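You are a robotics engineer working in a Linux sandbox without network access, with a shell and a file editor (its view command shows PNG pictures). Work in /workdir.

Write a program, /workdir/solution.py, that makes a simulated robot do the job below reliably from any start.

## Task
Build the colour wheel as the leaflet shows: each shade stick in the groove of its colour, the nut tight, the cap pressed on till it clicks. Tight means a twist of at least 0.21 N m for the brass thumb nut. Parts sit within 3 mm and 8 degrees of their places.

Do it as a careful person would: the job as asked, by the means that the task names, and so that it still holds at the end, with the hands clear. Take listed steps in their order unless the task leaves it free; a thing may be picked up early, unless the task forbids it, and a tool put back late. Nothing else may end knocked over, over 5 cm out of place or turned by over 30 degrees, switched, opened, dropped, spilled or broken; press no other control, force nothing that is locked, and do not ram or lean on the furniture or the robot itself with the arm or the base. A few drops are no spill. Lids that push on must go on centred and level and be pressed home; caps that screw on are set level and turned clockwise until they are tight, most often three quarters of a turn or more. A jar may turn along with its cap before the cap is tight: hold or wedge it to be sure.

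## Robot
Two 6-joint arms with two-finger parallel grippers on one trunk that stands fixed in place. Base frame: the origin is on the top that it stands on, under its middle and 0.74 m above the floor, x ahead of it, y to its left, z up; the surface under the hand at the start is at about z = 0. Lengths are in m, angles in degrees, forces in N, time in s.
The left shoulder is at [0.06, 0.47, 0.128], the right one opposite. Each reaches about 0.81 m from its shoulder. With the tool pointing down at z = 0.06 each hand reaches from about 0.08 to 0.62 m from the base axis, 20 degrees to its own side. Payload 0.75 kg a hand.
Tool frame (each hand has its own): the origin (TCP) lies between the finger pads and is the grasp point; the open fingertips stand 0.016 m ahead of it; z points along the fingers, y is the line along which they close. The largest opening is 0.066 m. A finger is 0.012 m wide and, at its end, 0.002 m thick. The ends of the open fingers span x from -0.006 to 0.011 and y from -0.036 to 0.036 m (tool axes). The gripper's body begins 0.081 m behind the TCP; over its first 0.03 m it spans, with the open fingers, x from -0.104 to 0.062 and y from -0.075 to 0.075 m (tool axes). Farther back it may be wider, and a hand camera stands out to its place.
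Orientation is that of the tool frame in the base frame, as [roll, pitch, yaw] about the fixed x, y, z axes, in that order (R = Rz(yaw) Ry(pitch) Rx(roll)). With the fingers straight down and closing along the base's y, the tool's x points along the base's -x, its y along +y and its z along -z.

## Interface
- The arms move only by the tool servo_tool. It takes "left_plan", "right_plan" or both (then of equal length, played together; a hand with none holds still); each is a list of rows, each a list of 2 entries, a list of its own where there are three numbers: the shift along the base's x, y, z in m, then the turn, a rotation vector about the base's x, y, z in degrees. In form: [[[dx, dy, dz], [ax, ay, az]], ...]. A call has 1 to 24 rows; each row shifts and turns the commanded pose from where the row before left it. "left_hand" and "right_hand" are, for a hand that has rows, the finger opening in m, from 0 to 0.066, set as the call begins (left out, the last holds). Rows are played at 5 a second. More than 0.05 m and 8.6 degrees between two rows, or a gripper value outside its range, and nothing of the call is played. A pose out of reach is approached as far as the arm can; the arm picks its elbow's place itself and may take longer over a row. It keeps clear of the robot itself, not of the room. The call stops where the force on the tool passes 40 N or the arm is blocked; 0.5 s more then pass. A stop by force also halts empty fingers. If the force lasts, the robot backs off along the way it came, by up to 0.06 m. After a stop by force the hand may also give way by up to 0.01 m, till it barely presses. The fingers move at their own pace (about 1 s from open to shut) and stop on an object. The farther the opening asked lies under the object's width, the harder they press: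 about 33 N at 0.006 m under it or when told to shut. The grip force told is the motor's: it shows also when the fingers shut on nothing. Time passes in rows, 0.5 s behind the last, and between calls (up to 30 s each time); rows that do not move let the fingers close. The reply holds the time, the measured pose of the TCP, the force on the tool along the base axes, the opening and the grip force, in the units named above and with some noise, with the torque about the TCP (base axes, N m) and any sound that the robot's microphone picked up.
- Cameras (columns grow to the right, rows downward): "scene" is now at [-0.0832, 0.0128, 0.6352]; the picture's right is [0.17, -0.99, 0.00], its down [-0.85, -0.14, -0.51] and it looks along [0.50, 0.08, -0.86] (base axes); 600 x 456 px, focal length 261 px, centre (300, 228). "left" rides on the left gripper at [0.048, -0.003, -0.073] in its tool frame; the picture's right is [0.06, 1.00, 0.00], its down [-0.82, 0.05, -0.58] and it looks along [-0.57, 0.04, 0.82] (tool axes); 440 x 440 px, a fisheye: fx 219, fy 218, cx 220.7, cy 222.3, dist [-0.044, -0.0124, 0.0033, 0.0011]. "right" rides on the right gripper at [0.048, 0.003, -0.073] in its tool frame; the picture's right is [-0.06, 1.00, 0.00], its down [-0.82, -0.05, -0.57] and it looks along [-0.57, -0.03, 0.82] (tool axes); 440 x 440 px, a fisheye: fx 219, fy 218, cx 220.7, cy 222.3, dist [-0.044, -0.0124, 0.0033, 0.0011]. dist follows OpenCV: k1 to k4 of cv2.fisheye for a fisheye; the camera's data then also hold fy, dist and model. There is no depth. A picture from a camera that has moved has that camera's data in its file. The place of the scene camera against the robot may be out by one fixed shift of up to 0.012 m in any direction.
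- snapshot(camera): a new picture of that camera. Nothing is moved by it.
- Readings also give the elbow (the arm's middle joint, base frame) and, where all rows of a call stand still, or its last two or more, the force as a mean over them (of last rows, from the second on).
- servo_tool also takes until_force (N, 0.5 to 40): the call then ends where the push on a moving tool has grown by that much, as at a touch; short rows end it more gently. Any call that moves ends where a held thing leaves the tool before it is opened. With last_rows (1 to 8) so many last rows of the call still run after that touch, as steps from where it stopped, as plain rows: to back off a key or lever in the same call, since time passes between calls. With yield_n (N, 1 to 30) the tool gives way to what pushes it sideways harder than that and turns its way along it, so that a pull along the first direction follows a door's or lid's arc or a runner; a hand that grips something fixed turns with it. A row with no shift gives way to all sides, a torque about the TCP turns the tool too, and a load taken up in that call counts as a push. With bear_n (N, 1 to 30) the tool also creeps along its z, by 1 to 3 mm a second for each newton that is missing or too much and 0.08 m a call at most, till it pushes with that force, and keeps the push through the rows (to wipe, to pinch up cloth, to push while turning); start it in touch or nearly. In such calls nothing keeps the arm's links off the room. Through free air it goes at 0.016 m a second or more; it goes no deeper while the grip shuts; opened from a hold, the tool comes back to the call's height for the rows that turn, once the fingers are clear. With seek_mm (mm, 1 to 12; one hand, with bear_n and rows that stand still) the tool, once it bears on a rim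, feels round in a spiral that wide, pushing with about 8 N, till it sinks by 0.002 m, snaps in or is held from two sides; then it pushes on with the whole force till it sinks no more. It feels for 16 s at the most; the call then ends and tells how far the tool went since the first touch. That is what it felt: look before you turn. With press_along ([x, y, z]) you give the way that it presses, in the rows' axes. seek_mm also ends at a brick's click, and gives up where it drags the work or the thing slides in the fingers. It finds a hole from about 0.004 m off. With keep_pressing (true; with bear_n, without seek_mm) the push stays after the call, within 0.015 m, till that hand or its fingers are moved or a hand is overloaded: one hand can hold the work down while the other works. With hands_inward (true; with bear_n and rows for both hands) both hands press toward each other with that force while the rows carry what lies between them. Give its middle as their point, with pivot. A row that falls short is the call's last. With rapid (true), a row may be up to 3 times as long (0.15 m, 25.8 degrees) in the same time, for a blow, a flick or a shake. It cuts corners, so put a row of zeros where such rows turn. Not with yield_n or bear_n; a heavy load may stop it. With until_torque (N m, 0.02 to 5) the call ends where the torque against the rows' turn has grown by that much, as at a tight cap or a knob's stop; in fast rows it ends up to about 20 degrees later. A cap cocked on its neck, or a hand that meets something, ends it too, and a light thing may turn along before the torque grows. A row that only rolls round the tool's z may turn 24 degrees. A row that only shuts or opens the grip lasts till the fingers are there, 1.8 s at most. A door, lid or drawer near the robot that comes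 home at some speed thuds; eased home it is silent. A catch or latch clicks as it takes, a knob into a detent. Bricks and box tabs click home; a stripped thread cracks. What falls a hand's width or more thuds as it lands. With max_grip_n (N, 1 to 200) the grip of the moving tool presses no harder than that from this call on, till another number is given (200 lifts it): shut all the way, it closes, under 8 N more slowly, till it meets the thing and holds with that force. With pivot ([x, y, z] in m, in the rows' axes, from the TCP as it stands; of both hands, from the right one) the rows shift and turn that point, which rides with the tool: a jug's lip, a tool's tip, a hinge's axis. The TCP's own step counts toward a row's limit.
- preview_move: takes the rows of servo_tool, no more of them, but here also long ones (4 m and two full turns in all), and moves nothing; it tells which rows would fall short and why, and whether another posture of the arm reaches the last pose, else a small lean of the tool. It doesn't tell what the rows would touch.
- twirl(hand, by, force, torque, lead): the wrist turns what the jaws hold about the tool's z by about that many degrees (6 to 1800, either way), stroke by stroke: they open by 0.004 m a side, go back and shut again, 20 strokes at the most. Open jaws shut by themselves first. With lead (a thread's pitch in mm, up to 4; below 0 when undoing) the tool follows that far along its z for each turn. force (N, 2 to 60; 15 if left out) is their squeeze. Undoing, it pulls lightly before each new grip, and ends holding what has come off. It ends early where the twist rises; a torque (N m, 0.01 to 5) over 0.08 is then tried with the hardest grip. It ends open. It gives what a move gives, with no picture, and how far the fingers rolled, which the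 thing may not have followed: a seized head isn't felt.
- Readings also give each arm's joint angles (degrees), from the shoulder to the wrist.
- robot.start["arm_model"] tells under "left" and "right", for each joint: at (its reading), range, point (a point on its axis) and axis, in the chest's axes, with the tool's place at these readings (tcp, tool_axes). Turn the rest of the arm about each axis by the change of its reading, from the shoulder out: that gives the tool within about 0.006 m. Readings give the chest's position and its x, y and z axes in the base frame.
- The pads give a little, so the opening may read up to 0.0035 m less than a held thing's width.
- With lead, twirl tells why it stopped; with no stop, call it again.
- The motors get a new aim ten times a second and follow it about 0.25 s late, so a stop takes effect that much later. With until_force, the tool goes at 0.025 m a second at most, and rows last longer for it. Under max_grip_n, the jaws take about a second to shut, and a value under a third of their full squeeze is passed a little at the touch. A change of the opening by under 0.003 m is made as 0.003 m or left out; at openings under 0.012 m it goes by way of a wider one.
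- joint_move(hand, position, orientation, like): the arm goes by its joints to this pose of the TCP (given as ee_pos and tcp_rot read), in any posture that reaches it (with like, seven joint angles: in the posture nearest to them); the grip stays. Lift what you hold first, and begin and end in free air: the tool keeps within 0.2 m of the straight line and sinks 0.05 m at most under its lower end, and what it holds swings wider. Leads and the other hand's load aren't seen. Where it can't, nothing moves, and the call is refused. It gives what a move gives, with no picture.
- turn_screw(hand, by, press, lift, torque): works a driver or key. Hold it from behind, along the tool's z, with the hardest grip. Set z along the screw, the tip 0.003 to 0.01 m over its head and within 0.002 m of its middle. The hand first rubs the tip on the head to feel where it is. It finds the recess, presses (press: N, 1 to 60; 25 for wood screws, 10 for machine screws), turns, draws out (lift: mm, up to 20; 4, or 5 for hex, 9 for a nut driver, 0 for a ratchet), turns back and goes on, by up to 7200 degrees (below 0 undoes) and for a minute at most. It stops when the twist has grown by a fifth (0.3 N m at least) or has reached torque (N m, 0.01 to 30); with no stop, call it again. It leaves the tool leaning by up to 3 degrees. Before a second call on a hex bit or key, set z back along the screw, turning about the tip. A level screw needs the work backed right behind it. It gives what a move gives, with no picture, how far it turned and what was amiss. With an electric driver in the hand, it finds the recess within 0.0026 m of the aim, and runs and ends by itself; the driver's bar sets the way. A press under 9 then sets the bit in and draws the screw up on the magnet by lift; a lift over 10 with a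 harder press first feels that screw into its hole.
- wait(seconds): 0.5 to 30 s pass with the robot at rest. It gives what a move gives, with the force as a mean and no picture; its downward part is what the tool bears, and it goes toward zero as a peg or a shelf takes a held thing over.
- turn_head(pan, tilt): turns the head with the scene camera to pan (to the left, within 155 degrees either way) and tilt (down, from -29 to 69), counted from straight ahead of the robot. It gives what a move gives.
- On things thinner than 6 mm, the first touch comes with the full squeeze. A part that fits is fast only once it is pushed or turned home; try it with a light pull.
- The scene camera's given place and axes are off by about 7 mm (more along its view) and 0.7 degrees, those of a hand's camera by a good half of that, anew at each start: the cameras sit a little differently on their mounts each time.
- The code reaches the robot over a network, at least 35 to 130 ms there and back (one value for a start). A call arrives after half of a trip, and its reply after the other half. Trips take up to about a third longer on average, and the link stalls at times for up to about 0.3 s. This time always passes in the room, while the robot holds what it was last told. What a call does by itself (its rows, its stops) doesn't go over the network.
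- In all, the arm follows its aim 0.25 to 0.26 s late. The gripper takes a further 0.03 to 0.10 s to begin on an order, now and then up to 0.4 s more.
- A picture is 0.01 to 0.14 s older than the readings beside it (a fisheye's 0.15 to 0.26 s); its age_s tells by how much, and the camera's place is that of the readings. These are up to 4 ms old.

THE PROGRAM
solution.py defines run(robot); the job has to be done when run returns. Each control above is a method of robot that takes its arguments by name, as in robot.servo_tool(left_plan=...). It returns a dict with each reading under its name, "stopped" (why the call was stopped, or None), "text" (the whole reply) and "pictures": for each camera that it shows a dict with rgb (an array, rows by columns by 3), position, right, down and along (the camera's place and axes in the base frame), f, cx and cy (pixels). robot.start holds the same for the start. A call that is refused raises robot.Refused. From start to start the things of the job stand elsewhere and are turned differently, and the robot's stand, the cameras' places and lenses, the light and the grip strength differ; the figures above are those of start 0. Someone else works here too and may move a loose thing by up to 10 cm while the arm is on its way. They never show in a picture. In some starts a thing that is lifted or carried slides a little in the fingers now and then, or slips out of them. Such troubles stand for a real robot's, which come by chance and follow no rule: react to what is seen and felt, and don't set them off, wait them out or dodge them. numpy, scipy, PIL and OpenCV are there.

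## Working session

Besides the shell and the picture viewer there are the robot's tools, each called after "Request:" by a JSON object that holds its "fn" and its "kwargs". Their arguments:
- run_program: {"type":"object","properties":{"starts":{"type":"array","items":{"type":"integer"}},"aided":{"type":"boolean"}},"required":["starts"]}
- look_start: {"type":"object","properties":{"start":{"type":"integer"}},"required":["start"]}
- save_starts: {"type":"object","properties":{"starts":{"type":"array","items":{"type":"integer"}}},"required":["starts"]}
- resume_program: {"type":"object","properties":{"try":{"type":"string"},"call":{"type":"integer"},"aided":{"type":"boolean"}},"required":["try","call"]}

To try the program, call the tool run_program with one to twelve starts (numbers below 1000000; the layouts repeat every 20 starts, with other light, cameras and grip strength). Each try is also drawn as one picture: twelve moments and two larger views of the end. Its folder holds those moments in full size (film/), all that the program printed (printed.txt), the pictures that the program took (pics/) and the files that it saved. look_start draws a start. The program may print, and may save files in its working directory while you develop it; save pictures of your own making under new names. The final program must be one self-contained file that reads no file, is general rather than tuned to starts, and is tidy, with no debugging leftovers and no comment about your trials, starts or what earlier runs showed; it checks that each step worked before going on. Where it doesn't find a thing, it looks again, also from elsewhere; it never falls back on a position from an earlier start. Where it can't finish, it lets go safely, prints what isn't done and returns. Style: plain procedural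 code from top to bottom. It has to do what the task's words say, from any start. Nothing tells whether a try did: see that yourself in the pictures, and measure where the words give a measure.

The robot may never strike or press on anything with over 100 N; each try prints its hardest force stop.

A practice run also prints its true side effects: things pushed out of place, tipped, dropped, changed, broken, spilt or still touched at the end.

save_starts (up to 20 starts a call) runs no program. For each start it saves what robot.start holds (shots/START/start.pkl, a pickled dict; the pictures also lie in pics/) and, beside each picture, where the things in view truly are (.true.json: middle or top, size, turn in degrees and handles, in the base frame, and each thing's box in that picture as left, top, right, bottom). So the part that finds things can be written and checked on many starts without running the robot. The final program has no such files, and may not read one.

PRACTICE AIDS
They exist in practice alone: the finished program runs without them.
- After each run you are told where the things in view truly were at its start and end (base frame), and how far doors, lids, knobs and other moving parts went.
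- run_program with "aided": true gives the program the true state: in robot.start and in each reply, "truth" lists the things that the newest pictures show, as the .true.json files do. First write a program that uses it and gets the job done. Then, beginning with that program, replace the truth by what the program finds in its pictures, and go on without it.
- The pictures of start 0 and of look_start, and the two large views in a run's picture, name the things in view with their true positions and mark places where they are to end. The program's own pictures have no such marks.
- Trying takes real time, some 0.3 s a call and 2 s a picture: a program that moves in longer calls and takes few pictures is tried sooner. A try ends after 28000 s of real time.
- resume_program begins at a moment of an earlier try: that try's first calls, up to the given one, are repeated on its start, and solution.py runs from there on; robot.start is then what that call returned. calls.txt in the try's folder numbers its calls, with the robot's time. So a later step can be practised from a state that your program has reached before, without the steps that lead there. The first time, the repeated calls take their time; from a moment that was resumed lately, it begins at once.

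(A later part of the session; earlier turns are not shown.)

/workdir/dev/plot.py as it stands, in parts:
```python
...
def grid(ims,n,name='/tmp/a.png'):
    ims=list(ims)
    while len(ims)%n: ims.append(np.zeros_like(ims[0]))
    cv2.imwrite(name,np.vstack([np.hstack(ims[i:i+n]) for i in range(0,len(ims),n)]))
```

```bash
cd /workdir; ls; ls runs src dev; wc -l src/*.py; cat src/a_geom.py src/b_arm.py
```

```text
dev
pics
runs
shots
show.py
solution.py
src
start0
dev:
Ts4.pkl
an1.py
an2.py
an3.py
an4.py
an5.py
an6.py
base0.py
base1.py
fr.pkl
plot.py
t1.py
vis0.py

runs:
002_start11
003_start0
004_start0
005_start0
005_start1
005_start4
006_start0
007_start0

src:
a_geom.py
b_arm.py
c_cam.py
d_wheel.py
dbg.py
x1.py
   82 src/a_geom.py
  192 src/b_arm.py
  127 src/c_cam.py
  148 src/d_wheel.py
   25 src/dbg.py
   43 src/x1.py
  617 total
"""Builds the colour wheel: twelve shade sticks, cover, sleeve, washer, nut and cap."""
import cv2
import numpy as np
from scipy.ndimage import map_coordinates
from scipy.optimize import least_squares
from scipy.spatial.transform import Rotation

HANDS = ("left", "right")
UP = np.array([0.0, 0.0, 1.0])
DEG = np.pi / 180


class Trouble(Exception):
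    """A step that cannot be finished."""


# ---------------------------------------------------------------- geometry

def unit(v):
    v = np.asarray(v, float)
    return v / (np.linalg.norm(v, axis=-1, keepdims=True) + 1e-12)


def rotation(vector):
    return cv2.Rodrigues(np.asarray(vector, float))[0]


def turn_z(angle):
    return rotation([0, 0, angle])


def frame(axes=None, origin=(0, 0, 0)):
    pose = np.eye(4)
    if axes is not None:
        pose[:3, :3] = axes
    pose[:3, 3] = origin
    return pose


def inverse(pose):
    return frame(pose[:3, :3].T, -pose[:3, :3].T @ pose[:3, 3])


def apply(pose, points):
    return np.asarray(points, float) @ pose[:3, :3].T + pose[:3, 3]


def nudge(v):
    """The pose of a small shift v[:3] and turn v[3:]."""
    return frame(rotation(v[3:]), v[:3])


def shifted(pose, shift):
    return frame(pose[:3, :3], pose[:3, 3] + shift)


def gap(to, start):
    """Shift and rotation vector, in base axes, that lead from one pose to another."""
    turn = to[:3, :3] @ start[:3, :3].T
    sine = 0.5 * np.array([turn[2, 1] - turn[1, 2], turn[0, 2] - turn[2, 0], turn[1, 0] - turn[0, 1]])
    size, cosine = np.linalg.norm(sine), 0.5 * (np.trace(turn) - 1)
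    if cosine < -0.9:
        return np.r_[to[:3, 3] - start[:3, 3], Rotation.from_matrix(turn).as_rotvec()]
    return np.r_[to[:3, 3] - start[:3, 3], sine * (np.arctan2(size, cosine) / size if size > 1e-12 else 1)]


def wrap(angle):
    return (angle + np.pi) % (2 * np.pi) - np.pi


def bearing(v):
    return np.arctan2(v[1], v[0])


def level(angle):
    return np.array([np.cos(angle), np.sin(angle), 0.0])


def tool_axes(heading, lean=0.0):
    """Fingers down, the camera looking towards heading; lean tips the fingers that way too."""
    return turn_z(heading) @ rotation([0, -lean, 0]) @ np.diag([-1.0, 1.0, -1.0])


# ---------------------------------------------------------------- arms

JOINTS = [0, 1, 3, 4, 5, 6]
JOINT_LOW = np.array([-170, -95, 27, -100, 14, -170]) * DEG
JOINT_HIGH = np.array([170, 66, 150, 100, 121, 170]) * DEG
ARMS = {}
WORLD = {}


def set_up(robot):
    """Notes each arm's geometry; joint offsets and camera mounts are calibrated later."""
    start = robot.start
    WORLD.clear()
    WORLD.update(robot=robot, reply=start, views=[])
    chest = frame(np.array(start["chest axes"]).T, start["chest position"])
    for hand in HANDS:
        model = start["arm_model"][hand]
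        tcp = chest @ frame(Rotation.from_matrix(np.array(model["tool_axes"]).T).as_matrix(), model["tcp"])
        mount = inverse(tcp) @ camera_pose(start["pictures"][hand])
        ARMS[hand] = arm = dict(
            axes=unit(np.array(model["axis"])[JOINTS] @ chest[:3, :3].T),
            points=apply(chest, np.array(model["point"])[JOINTS]),
            zero=np.array(model["at"])[JOINTS] * DEG, tcp=tcp, aim=tcp.copy(),
            told_mount=mount, mount=mount.copy(), offsets=np.zeros(6), sag=np.zeros(6))
        arm["q"] = arm["zero"].copy()
        arm["shoulder"] = arm["points"][1]
        arm["sag"] = -lag(hand, arm["q"], np.zeros(6)) * np.array([0, 0.5, 0, 0, 0, 0])


def forward(hand, q):
    """Pose of the TCP at joint angles q, and its Jacobian."""
    arm = ARMS[hand]
    turn, shift = np.eye(3), np.zeros(3)
    axes, points = np.empty((6, 3)), np.empty((6, 3))
    for j in range(6):
        axes[j], points[j] = turn @ arm["axes"][j], turn @ arm["points"][j] + shift
        turn = turn @ rotation(arm["axes"][j] * (q[j] - arm["zero"][j]))
        shift = points[j] - turn @ arm["points"][j]
    pose = frame(turn, shift) @ arm["tcp"]
    return pose, np.vstack([np.cross(axes, pose[:3, 3] - points).T, axes.T])


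def solve(hand, pose, seed):
    """Joint angles near seed that give the pose, or None."""
    q = np.array(seed, float)
    for _ in range(25):
        here, jacobian = forward(hand, q)
        error = gap(pose, here)
        if np.abs(error).max() < 1e-6:
            return q
        step = np.linalg.solve(jacobian.T @ jacobian + 1e-7 * np.eye(6), jacobian.T @ error)
        q += step / max(1, np.abs(step).max() / 0.5)
    return None


def posture(hand, pose, margin=0.0):
    """Motor angles that truly bring the TCP to the pose, elbow up, or None if out of range."""
    arm = ARMS[hand]
    wrist = pose[:3, 3] - 0.2 * pose[:3, 2] - arm["shoulder"]
    if np.linalg.norm(wrist) > 0.602:
        return None
    side = arm["axes"][0, 2]
    seed = np.array([side * bearing(wrist), 0.3, 1.3, 0, 1.3, side * wrap(bearing(wrist) - bearing(pose[:3, 1]) + np.pi / 2)])
    q = solve(hand, pose, seed)
    if q is None:
        return None
    q = wrap(q - arm["offsets"])
    return q if np.all(q > JOINT_LOW + margin) and np.all(q < JOINT_HIGH - margin) else None


def hand_pose(hand):
    arm = ARMS[hand]
    return forward(hand, arm["q"] + arm["offsets"])[0]


def lag(hand, q, way):
    """How far each joint trails its aim, through weight and friction, when it runs this way."""
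    reach = 0.306 * np.sin(q[1] + 0.197) + 0.3 * np.sin(q[1] + q[2])
    middle = np.array([0, 1.2 - 4.2 * reach, 0, 0, -0.6, 0])
    friction = np.array([0.13, 0.3 + 2.0 * reach, 0.5, 0.13, 0.25, 0.15])
    return (middle + friction * way) * DEG + ARMS[hand]["sag"]


def note(reply):
    """Takes in the readings of a reply."""
    WORLD["reply"] = reply
    for hand in HANDS:
        arm = ARMS[hand]
        told = np.array(reply[hand + "_joint angles"])[JOINTS] * DEG
        axes = Rotation.from_euler("xyz", reply[hand + "_tcp_rot"], degrees=True).as_matrix()
        q = solve(hand, frame(axes, reply[hand + "_ee_pos"]), told)
        arm["q"] = told if q is None or np.abs(q - told).max() > DEG else q
    return reply


def reading(hand, name):
    return np.array(WORLD["reply"][hand + "_" + name])


def cut_short(reply):
    return reply["stopped"] is not None or "out of reach" in reply["text"]


def play(hand, aims, opening=None, rest=0, **options):
    """Sends the aim through these poses; returns the last reply."""
    arm = ARMS[hand]
    rows, last = [], arm["aim"]
    for aim in aims:
        step = gap(aim, last)
        parts = int(max(np.linalg.norm(step[:3]) / 0.049, np.linalg.norm(step[3:]) / (8.5 * DEG))) + 1
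        rows += [[(step[:3] / parts).tolist(), (step[3:] / parts / DEG).tolist()]] * parts
        last = aim
    rows += [[[0, 0, 0], [0, 0, 0]]] * rest
    if opening is not None:
        options[hand + "_hand"] = float(opening)
    arm["aim"] = last
    for first in range(0, len(rows), 24):
        reply = note(WORLD["robot"].servo_tool(**{hand + "_plan": rows[first:first + 24]}, **options))
        options.pop(hand + "_hand", None)
        if cut_short(reply):
            lose_aim(hand)
            break
    return reply


def lose_aim(hand):
    """After a stop or one of the robot's own routines, the aim lies about where the arm is."""
    arm = ARMS[hand]
    arm["aim"] = forward(hand, arm["q"] + lag(hand, arm["q"], np.zeros(6)))[0]


def line(hand, q, goal, step, turn):
    """Motor angles along the straight line from posture q to a pose."""
    offsets = ARMS[hand]["offsets"]
    start = forward(hand, q + offsets)[0]
    near = np.linalg.norm(gap(goal, start)[3:]) < 20 * DEG
    end = solve(hand, goal, q + offsets) if near else None
    end = posture(hand, goal) if end is None else end - offsets
    if end is None or np.any(end < JOINT_LOW - 4 * DEG) or np.any(end > JOINT_HIGH + 4 * DEG):
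        raise Trouble("a pose is out of the %s arm's reach" % hand)
    swing = max(np.linalg.norm(gap(goal, start)[3:]), abs(end[5] - q[5] - end[0] + q[0]), np.abs(end - q).max() / 1.5)
    count = int(max(np.linalg.norm(goal[:3, 3] - start[:3, 3]) / step, swing / turn)) + 1
    path = []
    for share in np.arange(1, count) / count:
        between = q + share * (end - q) + offsets
        on_line = frame(forward(hand, between)[0][:3, :3], start[:3, 3] + share * (goal[:3, 3] - start[:3, 3]))
        exact = solve(hand, on_line, between)
        path.append((between if exact is None or exact[2] < 20 * DEG else exact) - offsets)
    return path + [end]


def move(hand, goals, step=0.03, turn=8 * DEG, **options):
    """Moves the TCP along straight lines through true poses, leading each joint by its friction."""
    arm = ARMS[hand]
    path = [arm["q"]]
    for goal in goals if isinstance(goals, list) else [goals]:
        path += line(hand, path[-1], goal, step, turn)
    aim_q = solve(hand, arm["aim"], arm["q"])
    friction = lag(hand, arm["q"], np.ones(6)) - lag(hand, arm["q"], np.zeros(6))
    way = np.zeros(6) if aim_q is None else np.clip((aim_q - arm["q"] - lag(hand, arm["q"], np.zeros(6))) / friction, -1, 1)
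    aims, anchor, run = [], path[0].copy(), np.zeros(6)
    for q in path[1:]:
        moved = np.abs(q - anchor) > 0.03 * DEG
        heading = np.where(moved, np.sign(q - anchor), way)
        run = np.where(heading == way, run, 0) + np.abs(q - anchor) * moved
        way, anchor = heading, np.where(moved, q, anchor)
        aims.append(forward(hand, q + lag(hand, q, way))[0])
    before = arm["q"]
    reply = play(hand, aims, **options)
    if not cut_short(reply) and "bear_n" not in options and "until_force" not in options:
        miss = path[-1] - arm["q"]
        slid = (np.abs(arm["q"] - before) > 0.15 * DEG) | (miss * way > 0)
        arm["sag"] = arm["sag"] + np.where(slid, 0.7, 0.3) * miss
    return reply


def settle(hand, goal, sideways=0.0006, upright=0.001, tries=6):
    """Corrects the hand until the readings put it at the goal; tells whether it got there."""
    for attempt in range(tries + 1):
        error = gap(goal, hand_pose(hand))
        if np.hypot(*error[:2]) < sideways and abs(error[2]) < upright and np.linalg.norm(error[3:]) < DEG:
            return True
        if attempt < tries:
            move(hand, goal)
    return False


def set_fingers(hand, opening, **options):
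    play(hand, [], opening, rest=2, **options)
    return float(reading(hand, "gripper_width"))
```

```bash
cd /workdir; cat src/c_cam.py src/d_wheel.py src/dbg.py src/x1.py
```

```text
# ---------------------------------------------------------------- cameras

def camera_pose(picture):
    axes = np.array([picture["right"], picture["down"], picture["along"]]).T
    return frame(Rotation.from_matrix(axes).as_matrix(), picture["position"])


def look(camera):
    """A new picture, with the camera's calibrated pose."""
    picture = dict(WORLD["robot"].snapshot(camera=camera)["pictures"][camera])
    picture["pose"] = camera_pose(picture)
    picture["image"] = picture["rgb"].astype(np.float32)
    if camera in HANDS:
        arm = ARMS[camera]
        q = solve(camera, picture["pose"] @ inverse(arm["told_mount"]), arm["q"])
        picture["q"] = arm["q"] = arm["q"] if q is None else q
        picture["hand"] = camera
        picture["opening"] = float(reading(camera, "gripper_width"))
        picture["pose"] = hand_pose(camera) @ arm["mount"]
    return picture


def project(picture, points):
    """Pixels of points given in the camera's frame."""
    x, y, z = np.moveaxis(np.asarray(points, float), -1, 0)
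    if "dist" in picture:
        radius = np.hypot(x, y) + 1e-12
        angle = np.arctan2(radius, z)
        scale = angle * np.polyval(np.r_[picture["dist"][::-1], 1], np.minimum(angle, 1.3) ** 2) / radius
    else:
        scale = 1 / np.maximum(z, 1e-6)
    return np.stack([x * scale * picture["f"] + picture["cx"], y * scale * picture.get("fy", picture["f"]) + picture["cy"]], -1)


def pixels(picture, points):
    """Pixels of points given in the base frame."""
    return project(picture, apply(inverse(picture["pose"]), points))


def rays(picture, uv):
    """Lines of sight of pixels, in the camera's frame."""
    uv = np.asarray(uv, float)
    x, y = (uv[..., 0] - picture["cx"]) / picture["f"], (uv[..., 1] - picture["cy"]) / picture.get("fy", picture["f"])
    if "dist" not in picture:
        return unit(np.stack([x, y, np.ones_like(x)], -1))
    angle = radius = np.hypot(x, y) + 1e-12
    for _ in range(8):
        angle = radius / np.polyval(np.r_[picture["dist"][::-1], 1], np.minimum(angle, 1.3) ** 2)
    return np.stack([x / radius * np.sin(angle), y / radius * np.sin(angle), np.cos(angle)], -1)


def sample(image, uv):
    where = [uv[..., 1].ravel(), uv[..., 0].ravel()]
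    layers = [map_coordinates(image[..., c], where, order=1, mode="nearest") for c in range(image.shape[2])]
    return np.stack(layers, -1).reshape(uv.shape[:-1] + (-1,))


def tint(rgb):
    """Two hue coordinates that shadows hardly change, and a weak measure of brightness."""
    red, green, blue = np.moveaxis(np.asarray(rgb, np.float32), -1, 0)
    total = red + green + blue + 30
    return np.stack([(red - green) / total, (blue - 0.5 * (red + green)) / total, 0.08 * np.log(total)], -1)


def plan_view(picture, plane, half_x, half_y, cell):
    """The picture laid flat on a plane (rows along its x), and the base-frame point of each cell."""
    grid = np.stack(np.meshgrid(np.arange(-half_x, half_x + cell / 2, cell), np.arange(-half_y, half_y + cell / 2, cell), 0.0,
                                indexing="ij"), -1)[:, :, 0]
    points = apply(plane, grid)
    uv = pixels(picture, points).astype(np.float32)
    return cv2.remap(picture["image"], uv[..., 0], uv[..., 1], cv2.INTER_LINEAR), points


def likeness(tints, uv, expected):
    """Correlation between the tints at sets of pixels and the expected ones."""
    rows, columns = tints.shape[:2]
    seen = tints[np.clip(np.rint(uv[..., 1]).astype(int), 0, rows - 1), np.clip(np.rint(uv[..., 0]).astype(int), 0, columns - 1)]
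    seen, expected = seen - seen.mean(-2, keepdims=True), expected - expected.mean(0)
    return (seen * expected).sum((-1, -2)) / np.sqrt((seen ** 2).sum((-1, -2)) * (expected ** 2).sum() + 1e-9)


def edge_normals(picture, pose, points, along, outward):
    """Pixels of model edge points and the outward normals of their edges in the picture."""
    uv = project(picture, apply(pose, points))
    tangent = project(picture, apply(pose, points + 1e-4 * along)) - uv
    normal = unit(np.c_[tangent[:, 1], -tangent[:, 0]])
    return uv, normal * np.sign((normal * (project(picture, apply(pose, points + 1e-4 * outward)) - uv)).sum(1))[:, None]


def sharpen_edges(picture, uv, normal, offset, width=2.0):
    """Moves each offset to where the colour is half way between the edge's two sides."""
    for _ in range(2):
        run = sample(picture["image"], uv[:, None] + (offset[:, None] + np.linspace(-width, width, 9))[..., None] * normal[:, None])
        step = run[:, 0] - run[:, -1]
        share = ((run - run[:, -1:]) * step[:, None]).sum(2) / ((step ** 2).sum(1)[:, None] + 1e-6)
        offset = offset + np.clip((share[:, 1:-1].sum(1) + 0.5) * width / 4 - width, -1, 1)
    return uv + offset[:, None] * normal


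def colour_edges(picture, uv, normal, inside, outside, reach):
    """Looks along each normal for the step from the inside colour to the outside one."""
    offsets = np.arange(-reach - 1.5, reach + 1.51, 0.5)
    run = tint(sample(picture["image"], uv[:, None] + offsets[None, :, None] * normal[:, None]))
    inside, outside, offsets = tint(inside)[:, None], tint(outside)[:, None], offsets[3:-3]
    misfit = np.linalg.norm(run[:, :-6] - run[:, 6:] - inside + outside, axis=2) / np.linalg.norm(inside - outside, axis=2)
    stray = np.linalg.norm((run[:, :-6] - inside)[..., :2], axis=2) + np.linalg.norm((run[:, 6:] - outside)[..., :2], axis=2)
    best = np.argmin(misfit + stray + 0.02 * np.abs(offsets), 1)
    each = np.arange(len(uv))
    return sharpen_edges(picture, uv, normal, offsets[best]), (misfit[each, best] < 0.65) & (stray[each, best] < 0.3)


def fit_edges(picture, pose, points, uv, normal, scale, prior, spread):
    """Robust fit of a pose (in the camera's frame) to edge points; returns it, the misses and the information."""
    def misses(p):
        return ((project(picture, apply(p, points)) - uv) * normal).sum(1)

    stiffness = np.diag((0.5 / np.asarray(spread)) ** 2)
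    for _ in range(4):
        miss = misses(pose)
        slope = np.array([(misses(pose @ nudge(1e-5 * e)) - miss) / 1e-5 for e in np.eye(6)]).T
        weight = 1 / (1 + (miss / scale) ** 2) ** 2
        information = slope.T @ (slope * weight[:, None])
        drift = gap(inverse(prior) @ pose, np.eye(4))
        pose = pose @ nudge(-np.linalg.solve(information + stiffness, slope.T @ (weight * miss) + stiffness @ drift))
    return pose, misses(pose), information / 0.5 ** 2


# ---------------------------------------------------------------- the wheel and the calibration

# The wheel's frame lies in the middle of its top, x along the red groove; the colours follow clockwise.
COLOURS = {
    "red": (200, 35, 35), "orange": (225, 105, 25), "yellow": (210, 200, 30), "green": (50, 175, 35),
    "teal": (35, 145, 130), "blue": (35, 85, 200), "purple": (125, 45, 180), "pink": (235, 100, 170),
    "brown": (105, 60, 38), "black": (38, 38, 38), "grey": (135, 138, 140), "white": (230, 228, 222)}
WOOD = (195, 172, 130)
MAT_TOP = 0.008
WHEEL_TOP = 0.048
POST_HEIGHT = 0.0865
STEM_START, HEAD_START, HEAD_END, STEM_HALF, HEAD_HALF = 0.0378, 0.0696, 0.079, 0.00556, 0.0133


def groove_axes(colour):
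    return turn_z(-list(COLOURS).index(colour) * 30 * DEG)


def wheel_patches(filled=()):
    """Points on the wheel's top and their tints."""
    points, colours = [], []
    for colour, rgb in COLOURS.items():
        spots = [(0.0745, 0.0097), (0.0745, -0.0097), (0.063, 0), (0.074, 0)]
        spots += [] if colour in filled else [(0.042, 0), (0.052, 0)]
        points += [groove_axes(colour) @ [r, t, 0] for r, t in spots]
        points += [groove_axes(colour) @ level(15 * DEG) * r for r in (0.048, 0.058, 0.067, 0.076)]
        colours += [rgb] * len(spots) + [WOOD] * 4
    return np.array(points), tint(colours)


def wheel_edges(filled=()):
    """Points on the outlines of the T-shaped colour marks that no stick hides, their normals and colours."""
    points, normals, colours = [], [], []
    for colour, rgb in COLOURS.items():
        for side in (1, -1):
            edge = [(HEAD_START, side * t, -1, 0) for t in (0.0088, 0.011)]
            edge += [(r, side * HEAD_HALF, 0, side) for r in (0.072, 0.0743, 0.0766)]
            edge += [(HEAD_END, side * t, 1, 0) for t in (0.0088, 0.011)]
            if colour not in filled:
                edge += [(r, side * STEM_HALF, 0, side) for r in (0.04, 0.0425, 0.045, 0.047, 0.0665)]
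                edge += [(STEM_START, side * t, -1, 0) for t in (0.001, 0.003)]
                edge += [(HEAD_END, side * t, 1, 0) for t in (0.002, 0.0055)]
            points += [groove_axes(colour) @ [e[0], e[1], 0] for e in edge]
            normals += [groove_axes(colour) @ [e[2], e[3], 0] for e in edge]
            colours += [rgb] * len(edge)
    return np.array(points), np.array(normals), np.array(colours, float)


def spot_wheel(picture):
    """Searches the whole table for the wheel; returns its rough pose and how well it matches."""
    cell = 0.0025
    flat, points = plan_view(picture, frame(None, [0.3, 0, WHEEL_TOP]), 0.36, 0.45, cell)
    flat = cv2.GaussianBlur(tint(flat), (0, 0), 0.8)
    spots, expected = wheel_patches()
    vivid = cv2.boxFilter(np.linalg.norm(flat[..., :2] - cv2.blur(flat[..., :2], (9, 9)), axis=2), -1, (61, 61))
    centres = np.argwhere(vivid > 0.35 * vivid.max())
    centres = centres[(centres % 2 == 0).all(1)]
    best = (-1, None)
    for yaw in np.arange(0, 360, 6) * DEG:
        offsets = (spots[::2] @ turn_z(yaw).T)[:, 1::-1] / cell
        scores = likeness(flat, centres[:, None, ::-1] + offsets, expected[::2])
        if scores.max() > best[0]:
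            best = (scores.max(), frame(turn_z(yaw), points[tuple(centres[scores.argmax()])]))
    return best[1], best[0]


def rough_wheel(picture, pose, reach):
    """Moves the wheel's pose (in the camera's frame) to where its colours match within reach pixels."""
    tints = cv2.GaussianBlur(tint(picture["image"]), (0, 0), 1.0)
    spots, expected = wheel_patches(WORLD.get("filled", ()))
    uv = project(picture, apply(pose, spots))
    keep = in_view(picture, uv)
    if keep.sum() < 25:
        return pose
    spots, expected, uv = spots[keep], expected[keep], uv[keep]
    steps = np.arange(-reach, reach + 1, 2.0)
    shifts = np.stack(np.meshgrid(steps, steps), -1).reshape(-1, 2)
    shift = shifts[likeness(tints, uv + shifts[:, None], expected).argmax()]
    pose = nudge(np.r_[0, 0, 0, np.cross(rays(picture, uv.mean(0)), rays(picture, uv.mean(0) + shift))]) @ pose
    dice = np.random.RandomState(0)
    for size in (1, 1, 0.7, 0.5, 0.35, 0.25):
        tries = dice.randn(300, 6) * [0.003, 0.003, 0.006, 0.03, 0.03, 0.04] * size
        moved = np.einsum("nij,pj->npi", Rotation.from_rotvec(tries[:, 3:]).as_matrix(), spots) + tries[:, None, :3]
        scores = likeness(tints, project(picture, apply(pose, moved)), expected)
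        pose = pose @ nudge(tries[np.argsort(-scores)[:6]].mean(0))
    return pose


def in_view(picture, uv):
    rows, columns = picture["image"].shape[:2]
    if "dist" in picture:
        return np.hypot(uv[..., 0] - picture["cx"], uv[..., 1] - picture["cy"]) < 0.48 * rows
    return (uv > 1).all(-1) & (uv[..., 0] < columns - 2) & (uv[..., 1] < rows - 2)


def measure_wheel(picture, reach=0):
    """Fits the colour marks; returns the wheel's pose in the camera's frame, its information and the edges' count."""
    pose = inverse(picture["pose"]) @ WORLD["wheel"]
    if reach:
        pose = rough_wheel(picture, pose, reach)
    prior = pose
    points, outward, colours = wheel_edges(WORLD.get("filled", ()))
    for search, scale in ((4, 3), (3, 1.5), (2, 0.8), (1.5, 0.6)):
        uv, normal = edge_normals(picture, pose, points, np.cross(UP, outward), outward)
        uv, good = colour_edges(picture, uv, normal, colours, np.tile(WOOD, (len(uv), 1)), search)
        good &= in_view(picture, uv)
        pose, miss, information = fit_edges(picture, pose, points[good], uv[good], normal[good], scale, prior, [0.01] * 3 + [0.05] * 3)
    return pose, information, int((np.abs(miss) < 0.7).sum())


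def calibrate():
    """Finds the joint offsets, camera mounts and wheel pose that explain all views of the wheel."""
    views = WORLD["views"]
    wheel = WORLD["wheel"]

    def unpack(x):
        return ({h: x[6 + 12 * i:12 + 12 * i] for i, h in enumerate(HANDS)},
                {h: ARMS[h]["told_mount"] @ nudge(x[12 + 12 * i:18 + 12 * i]) for i, h in enumerate(HANDS)}, wheel @ nudge(x[:6]))

    def misses(x):
        offsets, mounts, pose = unpack(x)
        out = [x[:6] / [0.03, 0.03, 0.01, 0.05, 0.05, 0.1]]
        out += [x[6 + 12 * i:18 + 12 * i] / ([0.02, 0.01, 0.01, 0.06, 0.04, 0.06] + [0.004] * 3 + [0.006] * 3) for i in range(2)]
        for hand, q, seen, weights in views:
            expected = inverse(forward(hand, q + offsets[hand])[0] @ mounts[hand]) @ pose
            out.append(weights @ gap(inverse(seen) @ expected, np.eye(4)))
        return np.concatenate(out)

    start = np.concatenate([np.zeros(6)] + [np.r_[ARMS[h]["offsets"], gap(inverse(ARMS[h]["told_mount"]) @ ARMS[h]["mount"], np.eye(4))]
                                            for h in HANDS])
    fit = least_squares(misses, start, loss="soft_l1", f_scale=3.0, x_scale=0.01, max_nfev=12)
    offsets, mounts, WORLD["wheel"] = unpack(fit.x)
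    for hand in HANDS:
        ARMS[hand].update(offsets=offsets[hand], mount=mounts[hand])
    return fit


def add_view(hand):
    """Looks at the wheel for the calibration; tells whether it was seen well."""
    picture = look(hand)
    pose, information, count = measure_wheel(picture, 36 if sum(v[0] == hand for v in WORLD["views"]) < 3 else 12)
    if count < 110:
        return False
    spread = np.linalg.inv(information) + np.diag([0.0002 ** 2] * 3 + [0.001 ** 2] * 3)
    WORLD["views"].append((hand, picture["q"], pose, np.linalg.cholesky(np.linalg.inv(spread)).T))
    return True


# ---------------------------------------------------------------- debugging
import pickle, time, traceback
np.set_printoptions(precision=2, suppress=True, linewidth=220)
LOG = []
_look = look
def look(camera):
    p = _look(camera)
    LOG.append(dict(pic={k: v for k, v in p.items() if k != "image"}, camera=camera, tag=WORLD.get("tag"), time=WORLD["reply"]["time"],
                    world=pickle.dumps({k: v for k, v in WORLD.items() if k not in ("robot", "reply", "views")}), arms=pickle.dumps(ARMS),
                    truth=WORLD["reply"].get("truth")))
    return p
def say(*a):
    print("[%.0f]" % WORLD["reply"]["time"], *a)
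def extra(r):
    return [l for l in r["text"].split("\n") if not l.startswith(("left_", "right_", "chest", "head pan", "time:", "left joints allow", "right joints allow"))]
_note = note
def note(r):
    if extra(r) or r["stopped"]: print("   !", r["time"], r["stopped"], extra(r))
    return _note(r)
def mm(T): return (T[:3, 3] * 1e3).round(1)
def er(h, goal):
    e = gap(goal, hand_pose(h)); return "err %s %s F %s" % ((e[:3] * 1e3).round(1), (e[3:] / DEG).round(1), reading(h, "force"))
def save():
    pickle.dump(dict(log=LOG, views=WORLD["views"], arms=ARMS, wheel=WORLD.get("wheel")), open("log.pkl", "wb"))
def park(hand):
    s = 1 if hand == "left" else -1
    move(hand, frame(tool_axes(0), [0.22, s * 0.3, 0.22]))
def calib():
    park("left"); park("right")
    WORLD["wheel"], sc = spot_wheel(look("scene")); say("wheel", mm(WORLD["wheel"]), bearing(WORLD["wheel"][:3, 0]) / DEG, sc)
    for hand in HANDS:
        for turn, back, z, lean in ((0, .11, .19, 0), (0, .03, .19, 25), (-50, .11, .17, 0), (-65, .1, .11, 0), (0, .1, .1, 0), (0, .12, .11, -15), (0, .08, .11, 25), (60, .1, .11, 0), (50, .07, .16, 15)):
            c = WORLD["wheel"][:3, 3]
            a = bearing(c - ARMS[hand]["shoulder"]) + turn * DEG
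            g = frame(tool_axes(a, lean * DEG), np.r_[c[:2], z] - back * level(a))
            if posture(hand, g) is None: say("skip"); continue
            move(hand, g, rest=1)
            ok = add_view(hand); t = time.time(); e = er(hand, g); fit = calibrate()
            say(hand, ok, e, "cost %.1f" % fit.cost, ARMS[hand]["offsets"] / DEG, mm(ARMS[hand]["mount"]), mm(WORLD["wheel"]), round(time.time() - t, 1))
        move(hand, shifted(hand_pose(hand), [0, 0, 0.03])) if 0 else None
        park(hand)
def run(robot):
    set_up(robot)
    try:
        calib()
        h = "right"
        WORLD["tag"] = "body"
        move("left", frame(tool_axes(-90 * DEG, 35 * DEG), [0.25, 0.12, 0.2]))
        for yaw in (0, 90, 170, 45):
            move(h, frame(tool_axes(yaw * DEG), [0.25, -0.06, 0.18]), opening=0.012, rest=2)
            look("left"); look("scene")
        park("left")
        W = WORLD["wheel"]; c = W[:3, 3]
        WORLD["tag"] = "spin"
        a = bearing(c - ARMS[h]["shoulder"])
        g = frame(tool_axes(a), c - 0.1 * level(a) + [0, 0, 0.08]); move(h, g, opening=0.0)
        g = frame(tool_axes(a), c - 0.074 * level(a) + [0, 0, 0.021]); move(h, g); settle(h, g); say(er(h, g)); look(h)
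        for i in range(8):
            g = shifted(g, [0, 0, -0.001]); move(h, g, until_force=20); say("down", mm(hand_pose(h)), er(h, g))
        move(h, shifted(g, [0, 0, -0.005]), until_force=20); say("down", mm(hand_pose(h)), er(h, g)); look(h)
        for i in range(4):
            g = shifted(g, 0.005 * level(a + np.pi / 2)); move(h, shifted(g, [0, 0, -0.005]), until_force=20); say("drag", mm(hand_pose(h)), er(h, g))
            p = look(h); T = p["pose"] @ measure_wheel(p, 12)[0]; say("   wheel", mm(T), bearing(T[:3, 0]) / DEG)
        move(h, shifted(hand_pose(h), [0, 0, 0.05]))
    except Exception:
        traceback.print_exc()
    save()
```

View /workdir/start0/pics/000_scene.png

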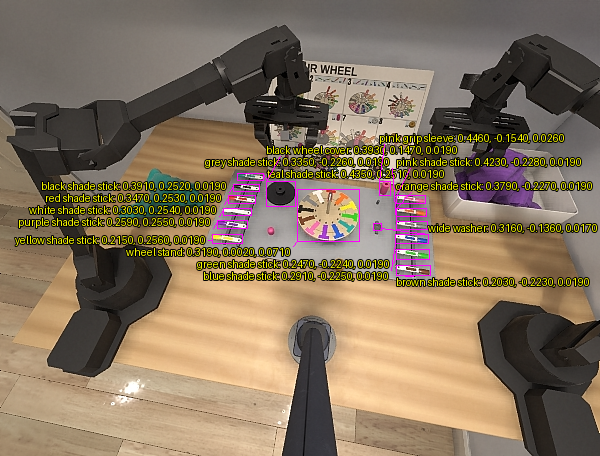

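```bash
cd /workdir; cat show.py dev/plot.py; cat shots/0/pics/*scene.true.json | head -c 5000; ls runs/007_start0 runs/007_start0/pics runs/007_start0/film
```

```text
import sys,cv2,numpy as np
def crop(p,x0,y0,x1,y1,s):
    im=cv2.imread(p)[y0:y1,x0:x1]
    return cv2.resize(im,None,fx=s,fy=s,interpolation=cv2.INTER_CUBIC)
if __name__=="__main__":
    p=sys.argv[1]; a=list(map(int,sys.argv[2:6])); s=float(sys.argv[6])
    cv2.imwrite(sys.argv[7] if len(sys.argv)>7 else '/tmp/v.png',crop(p,*a,s))
import numpy as np, cv2
CO=[(200,0,0),(0,0,220),(0,150,0),(200,0,200),(0,150,200),(100,100,100),(200,200,0),(0,0,0)]
def plot(series,title='',w=300,h=240,line=True):
    im=np.full((h,w,3),255,np.uint8)
    X=np.concatenate([np.asarray(s[0],float) for s in series]);Y=np.concatenate([np.asarray(s[1],float) for s in series])
    x0,x1,y0,y1=X.min(),X.max()+1e-9,Y.min(),Y.max()+1e-9
    f=lambda x,y:(int(15+(x-x0)/(x1-x0)*(w-25)),int(h-18-(y-y0)/(y1-y0)*(h-45)))
    if y0<0<y1: cv2.line(im,f(x0,0),f(x1,0),(210,210,210))
    if x0<0<x1: cv2.line(im,f(0,y0),f(0,y1),(210,210,210))
    for k,s in enumerate(series):
        P=[f(x,y) for x,y in zip(s[0],s[1])]
        for i,p in enumerate(P):
            cv2.circle(im,p,2,CO[k%8],-1)
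            if line and i: cv2.line(im,P[i-1],p,CO[k%8],1,cv2.LINE_AA)
    cv2.putText(im,f'{title} y[{y0:.2f},{y1:.2f}]',(3,14),0,0.45,(0,0,0),1,cv2.LINE_AA)
    cv2.putText(im,f'x[{x0:.2f},{x1:.2f}]',(3,h-4),0,0.42,(0,0,0),1,cv2.LINE_AA)
    cv2.rectangle(im,(0,0),(w-1,h-1),(0,0,0))
    return im
def grid(ims,n,name='/tmp/a.png'):
    ims=list(ims)
    while len(ims)%n: ims.append(np.zeros_like(ims[0]))
    cv2.imwrite(name,np.vstack([np.hstack(ims[i:i+n]) for i in range(0,len(ims),n)]))
{"time_s": 0.0, "things": [{"name": "wheel stand", "centre": [0.319, 0.002, 0.071], "size": [0.164, 0.164, 0.126], "yaw": -91.0, "tilt": 0, "foot_top_z": [0.008, 0.135], "box": [297, 189, 359, 241]}, {"name": "red shade stick", "centre": [0.347, 0.253, 0.019], "size": [0.08, 0.013, 0.005], "yaw": 89.0, "tilt": 0, "foot_top_z": [0.017, 0.022], "box": [228, 195, 255, 203]}, {"name": "orange shade stick", "centre": [0.379, -0.227, 0.019], "size": [0.08, 0.013, 0.005], "yaw": -91.0, "tilt": 0, "foot_top_z": [0.017, 0.022], "box": [396, 208, 426, 216]}, {"name": "yellow shade stick", "centre": [0.215, 0.256, 0.019], "size": [0.08, 0.013, 0.005], "yaw": 89.0, "tilt": 0, "foot_top_z": [0.017, 0.022], "box": [212, 234, 242, 243]}, {"name": "green shade stick", "centre": [0.247, -0.224, 0.019], "size": [0.08, 0.013, 0.005], "yaw": -91.0, "tilt": 0, "foot_top_z": [0.017, 0.022], "box": [396, 249, 429, 259]}, {"name": "teal shade stick", "centre": [0.435, 0.251, 0.019], "size": [0.08, 0.013, 0.005], "yaw": 89.0, "tilt": 0, "foot_top_z": [0.017, 0.022], "box": [237, 173, 263, 180]}, {"name": "blue shade stick", "centre": [0.291, -0.225, 0.019], "size": [0.08, 0.013, 0.005], "yaw": -91.0, "tilt": 0, "foot_top_z": [0.017, 0.022], "box": [395, 234, 428, 243]}, {"name": "purple shade stick", "centre":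 [0.259, 0.255, 0.019], "size": [0.08, 0.013, 0.005], "yaw": 89.0, "tilt": 0, "foot_top_z": [0.017, 0.022], "box": [217, 220, 247, 228]}, {"name": "pink shade stick", "centre": [0.423, -0.228, 0.019], "size": [0.08, 0.013, 0.005], "yaw": -91.0, "tilt": 0, "foot_top_z": [0.017, 0.022], "box": [396, 195, 425, 203]}, {"name": "brown shade stick", "centre": [0.203, -0.223, 0.019], "size": [0.08, 0.013, 0.005], "yaw": -91.0, "tilt": 0, "foot_top_z": [0.017, 0.022], "box": [396, 265, 430, 275]}, {"name": "black shade stick", "centre": [0.391, 0.252, 0.019], "size": [0.08, 0.013, 0.005], "yaw": 89.0, "tilt": 0, "foot_top_z": [0.017, 0.022], "box": [233, 184, 259, 191]}, {"name": "grey shade stick", "centre": [0.335, -0.226, 0.019], "size": [0.08, 0.013, 0.005], "yaw": -91.0, "tilt": 0, "foot_top_z": [0.017, 0.022], "box": [396, 221, 427, 229]}, {"name": "white shade stick", "centre": [0.303, 0.254, 0.019], "size": [0.08, 0.013, 0.005], "yaw": 89.0, "tilt": 0, "foot_top_z": [0.017, 0.022], "box": [223, 208, 251, 215]}, {"name": "black wheel cover", "centre": [0.393, 0.147, 0.019], "size": [0.088, 0.088, 0.022], "yaw": -91.0, "tilt": 0, "foot_top_z": [0.008, 0.03], "box": [266, 181, 295, 206]}, {"name": "pink grip sleeve", "centre": [0.446, -0.154, 0.026], "size": [0.022, 0.022, 0.036], "yaw": 139.0, "tilt": 0, "foot_top_z": [0.008, 0.044], "box": [379, 181, 390, 195]}, {"name": "wide washer", "centre": [0.316, -0.136, 0.017], "size": [0.022, 0.022, 0.002], "yaw": -91.0, "tilt": 0, "foot_top_z": [0.016, 0.018], "box": [373, 223, 381, 230]}]}runs/007_start0:
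calls.txt
film
film.png
log.pkl
pics
printed.txt
solution.py

runs/007_start0/film:
00_0s.png
01_10s.png
02_25s.png
03_32s.png
04_43s.png
05_57s.png
06_64s.png
07_71s.png
08_81s.png
09_86s.png
10_98s.png
11_104s.png

runs/007_start0/pics:
000_left.json
000_left.png
000_right.json
000_right.png
000_scene.json
000_scene.png
003_scene.json
003_scene.png
005_left.json
005_left.png
008_left.json
008_left.png
010_left.json
010_left.png
012_left.json
012_left.png
015_left.json
015_left.png
017_left.json
017_left.png
019_left.json
019_left.png
022_left.json
022_left.png
024_left.json
024_left.png
028_right.json
028_right.png
030_right.json
030_right.png
033_right.json
033_right.png
035_right.json
035_right.png
038_right.json
038_right.png
040_right.json
040_right.png
042_right.json
042_right.png
045_right.json
045_right.png
047_right.json
047_right.png
053_left.json
053_left.png
054_scene.json
054_scene.png
056_left.json
056_left.png
057_scene.json
057_scene.png
059_left.json
059_left.png
060_scene.json
060_scene.png
062_left.json
062_left.png
063_scene.json
063_scene.png
075_right.json
075_right.png
087_right.json
087_right.png
089_right.json
089_right.png
091_right.json
091_right.png
093_right.json
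093_right.png
095_right.json
095_right.png
```

```bash
cd /workdir; python -c "
import cv2,numpy as np
from dev.plot import grid
ims=[cv2.resize(cv2.imread('runs/007_start0/pics/%03d_left.png'%i),None,fx=1.6,fy=1.6,interpolation=cv2.INTER_CUBIC) for i in (53,56,59,62)]
ims=[cv2.rotate(i,cv2.ROTATE_180) for i in ims]
grid(ims,2,'/tmp/a.png')
"
```

```text
(no output)
```

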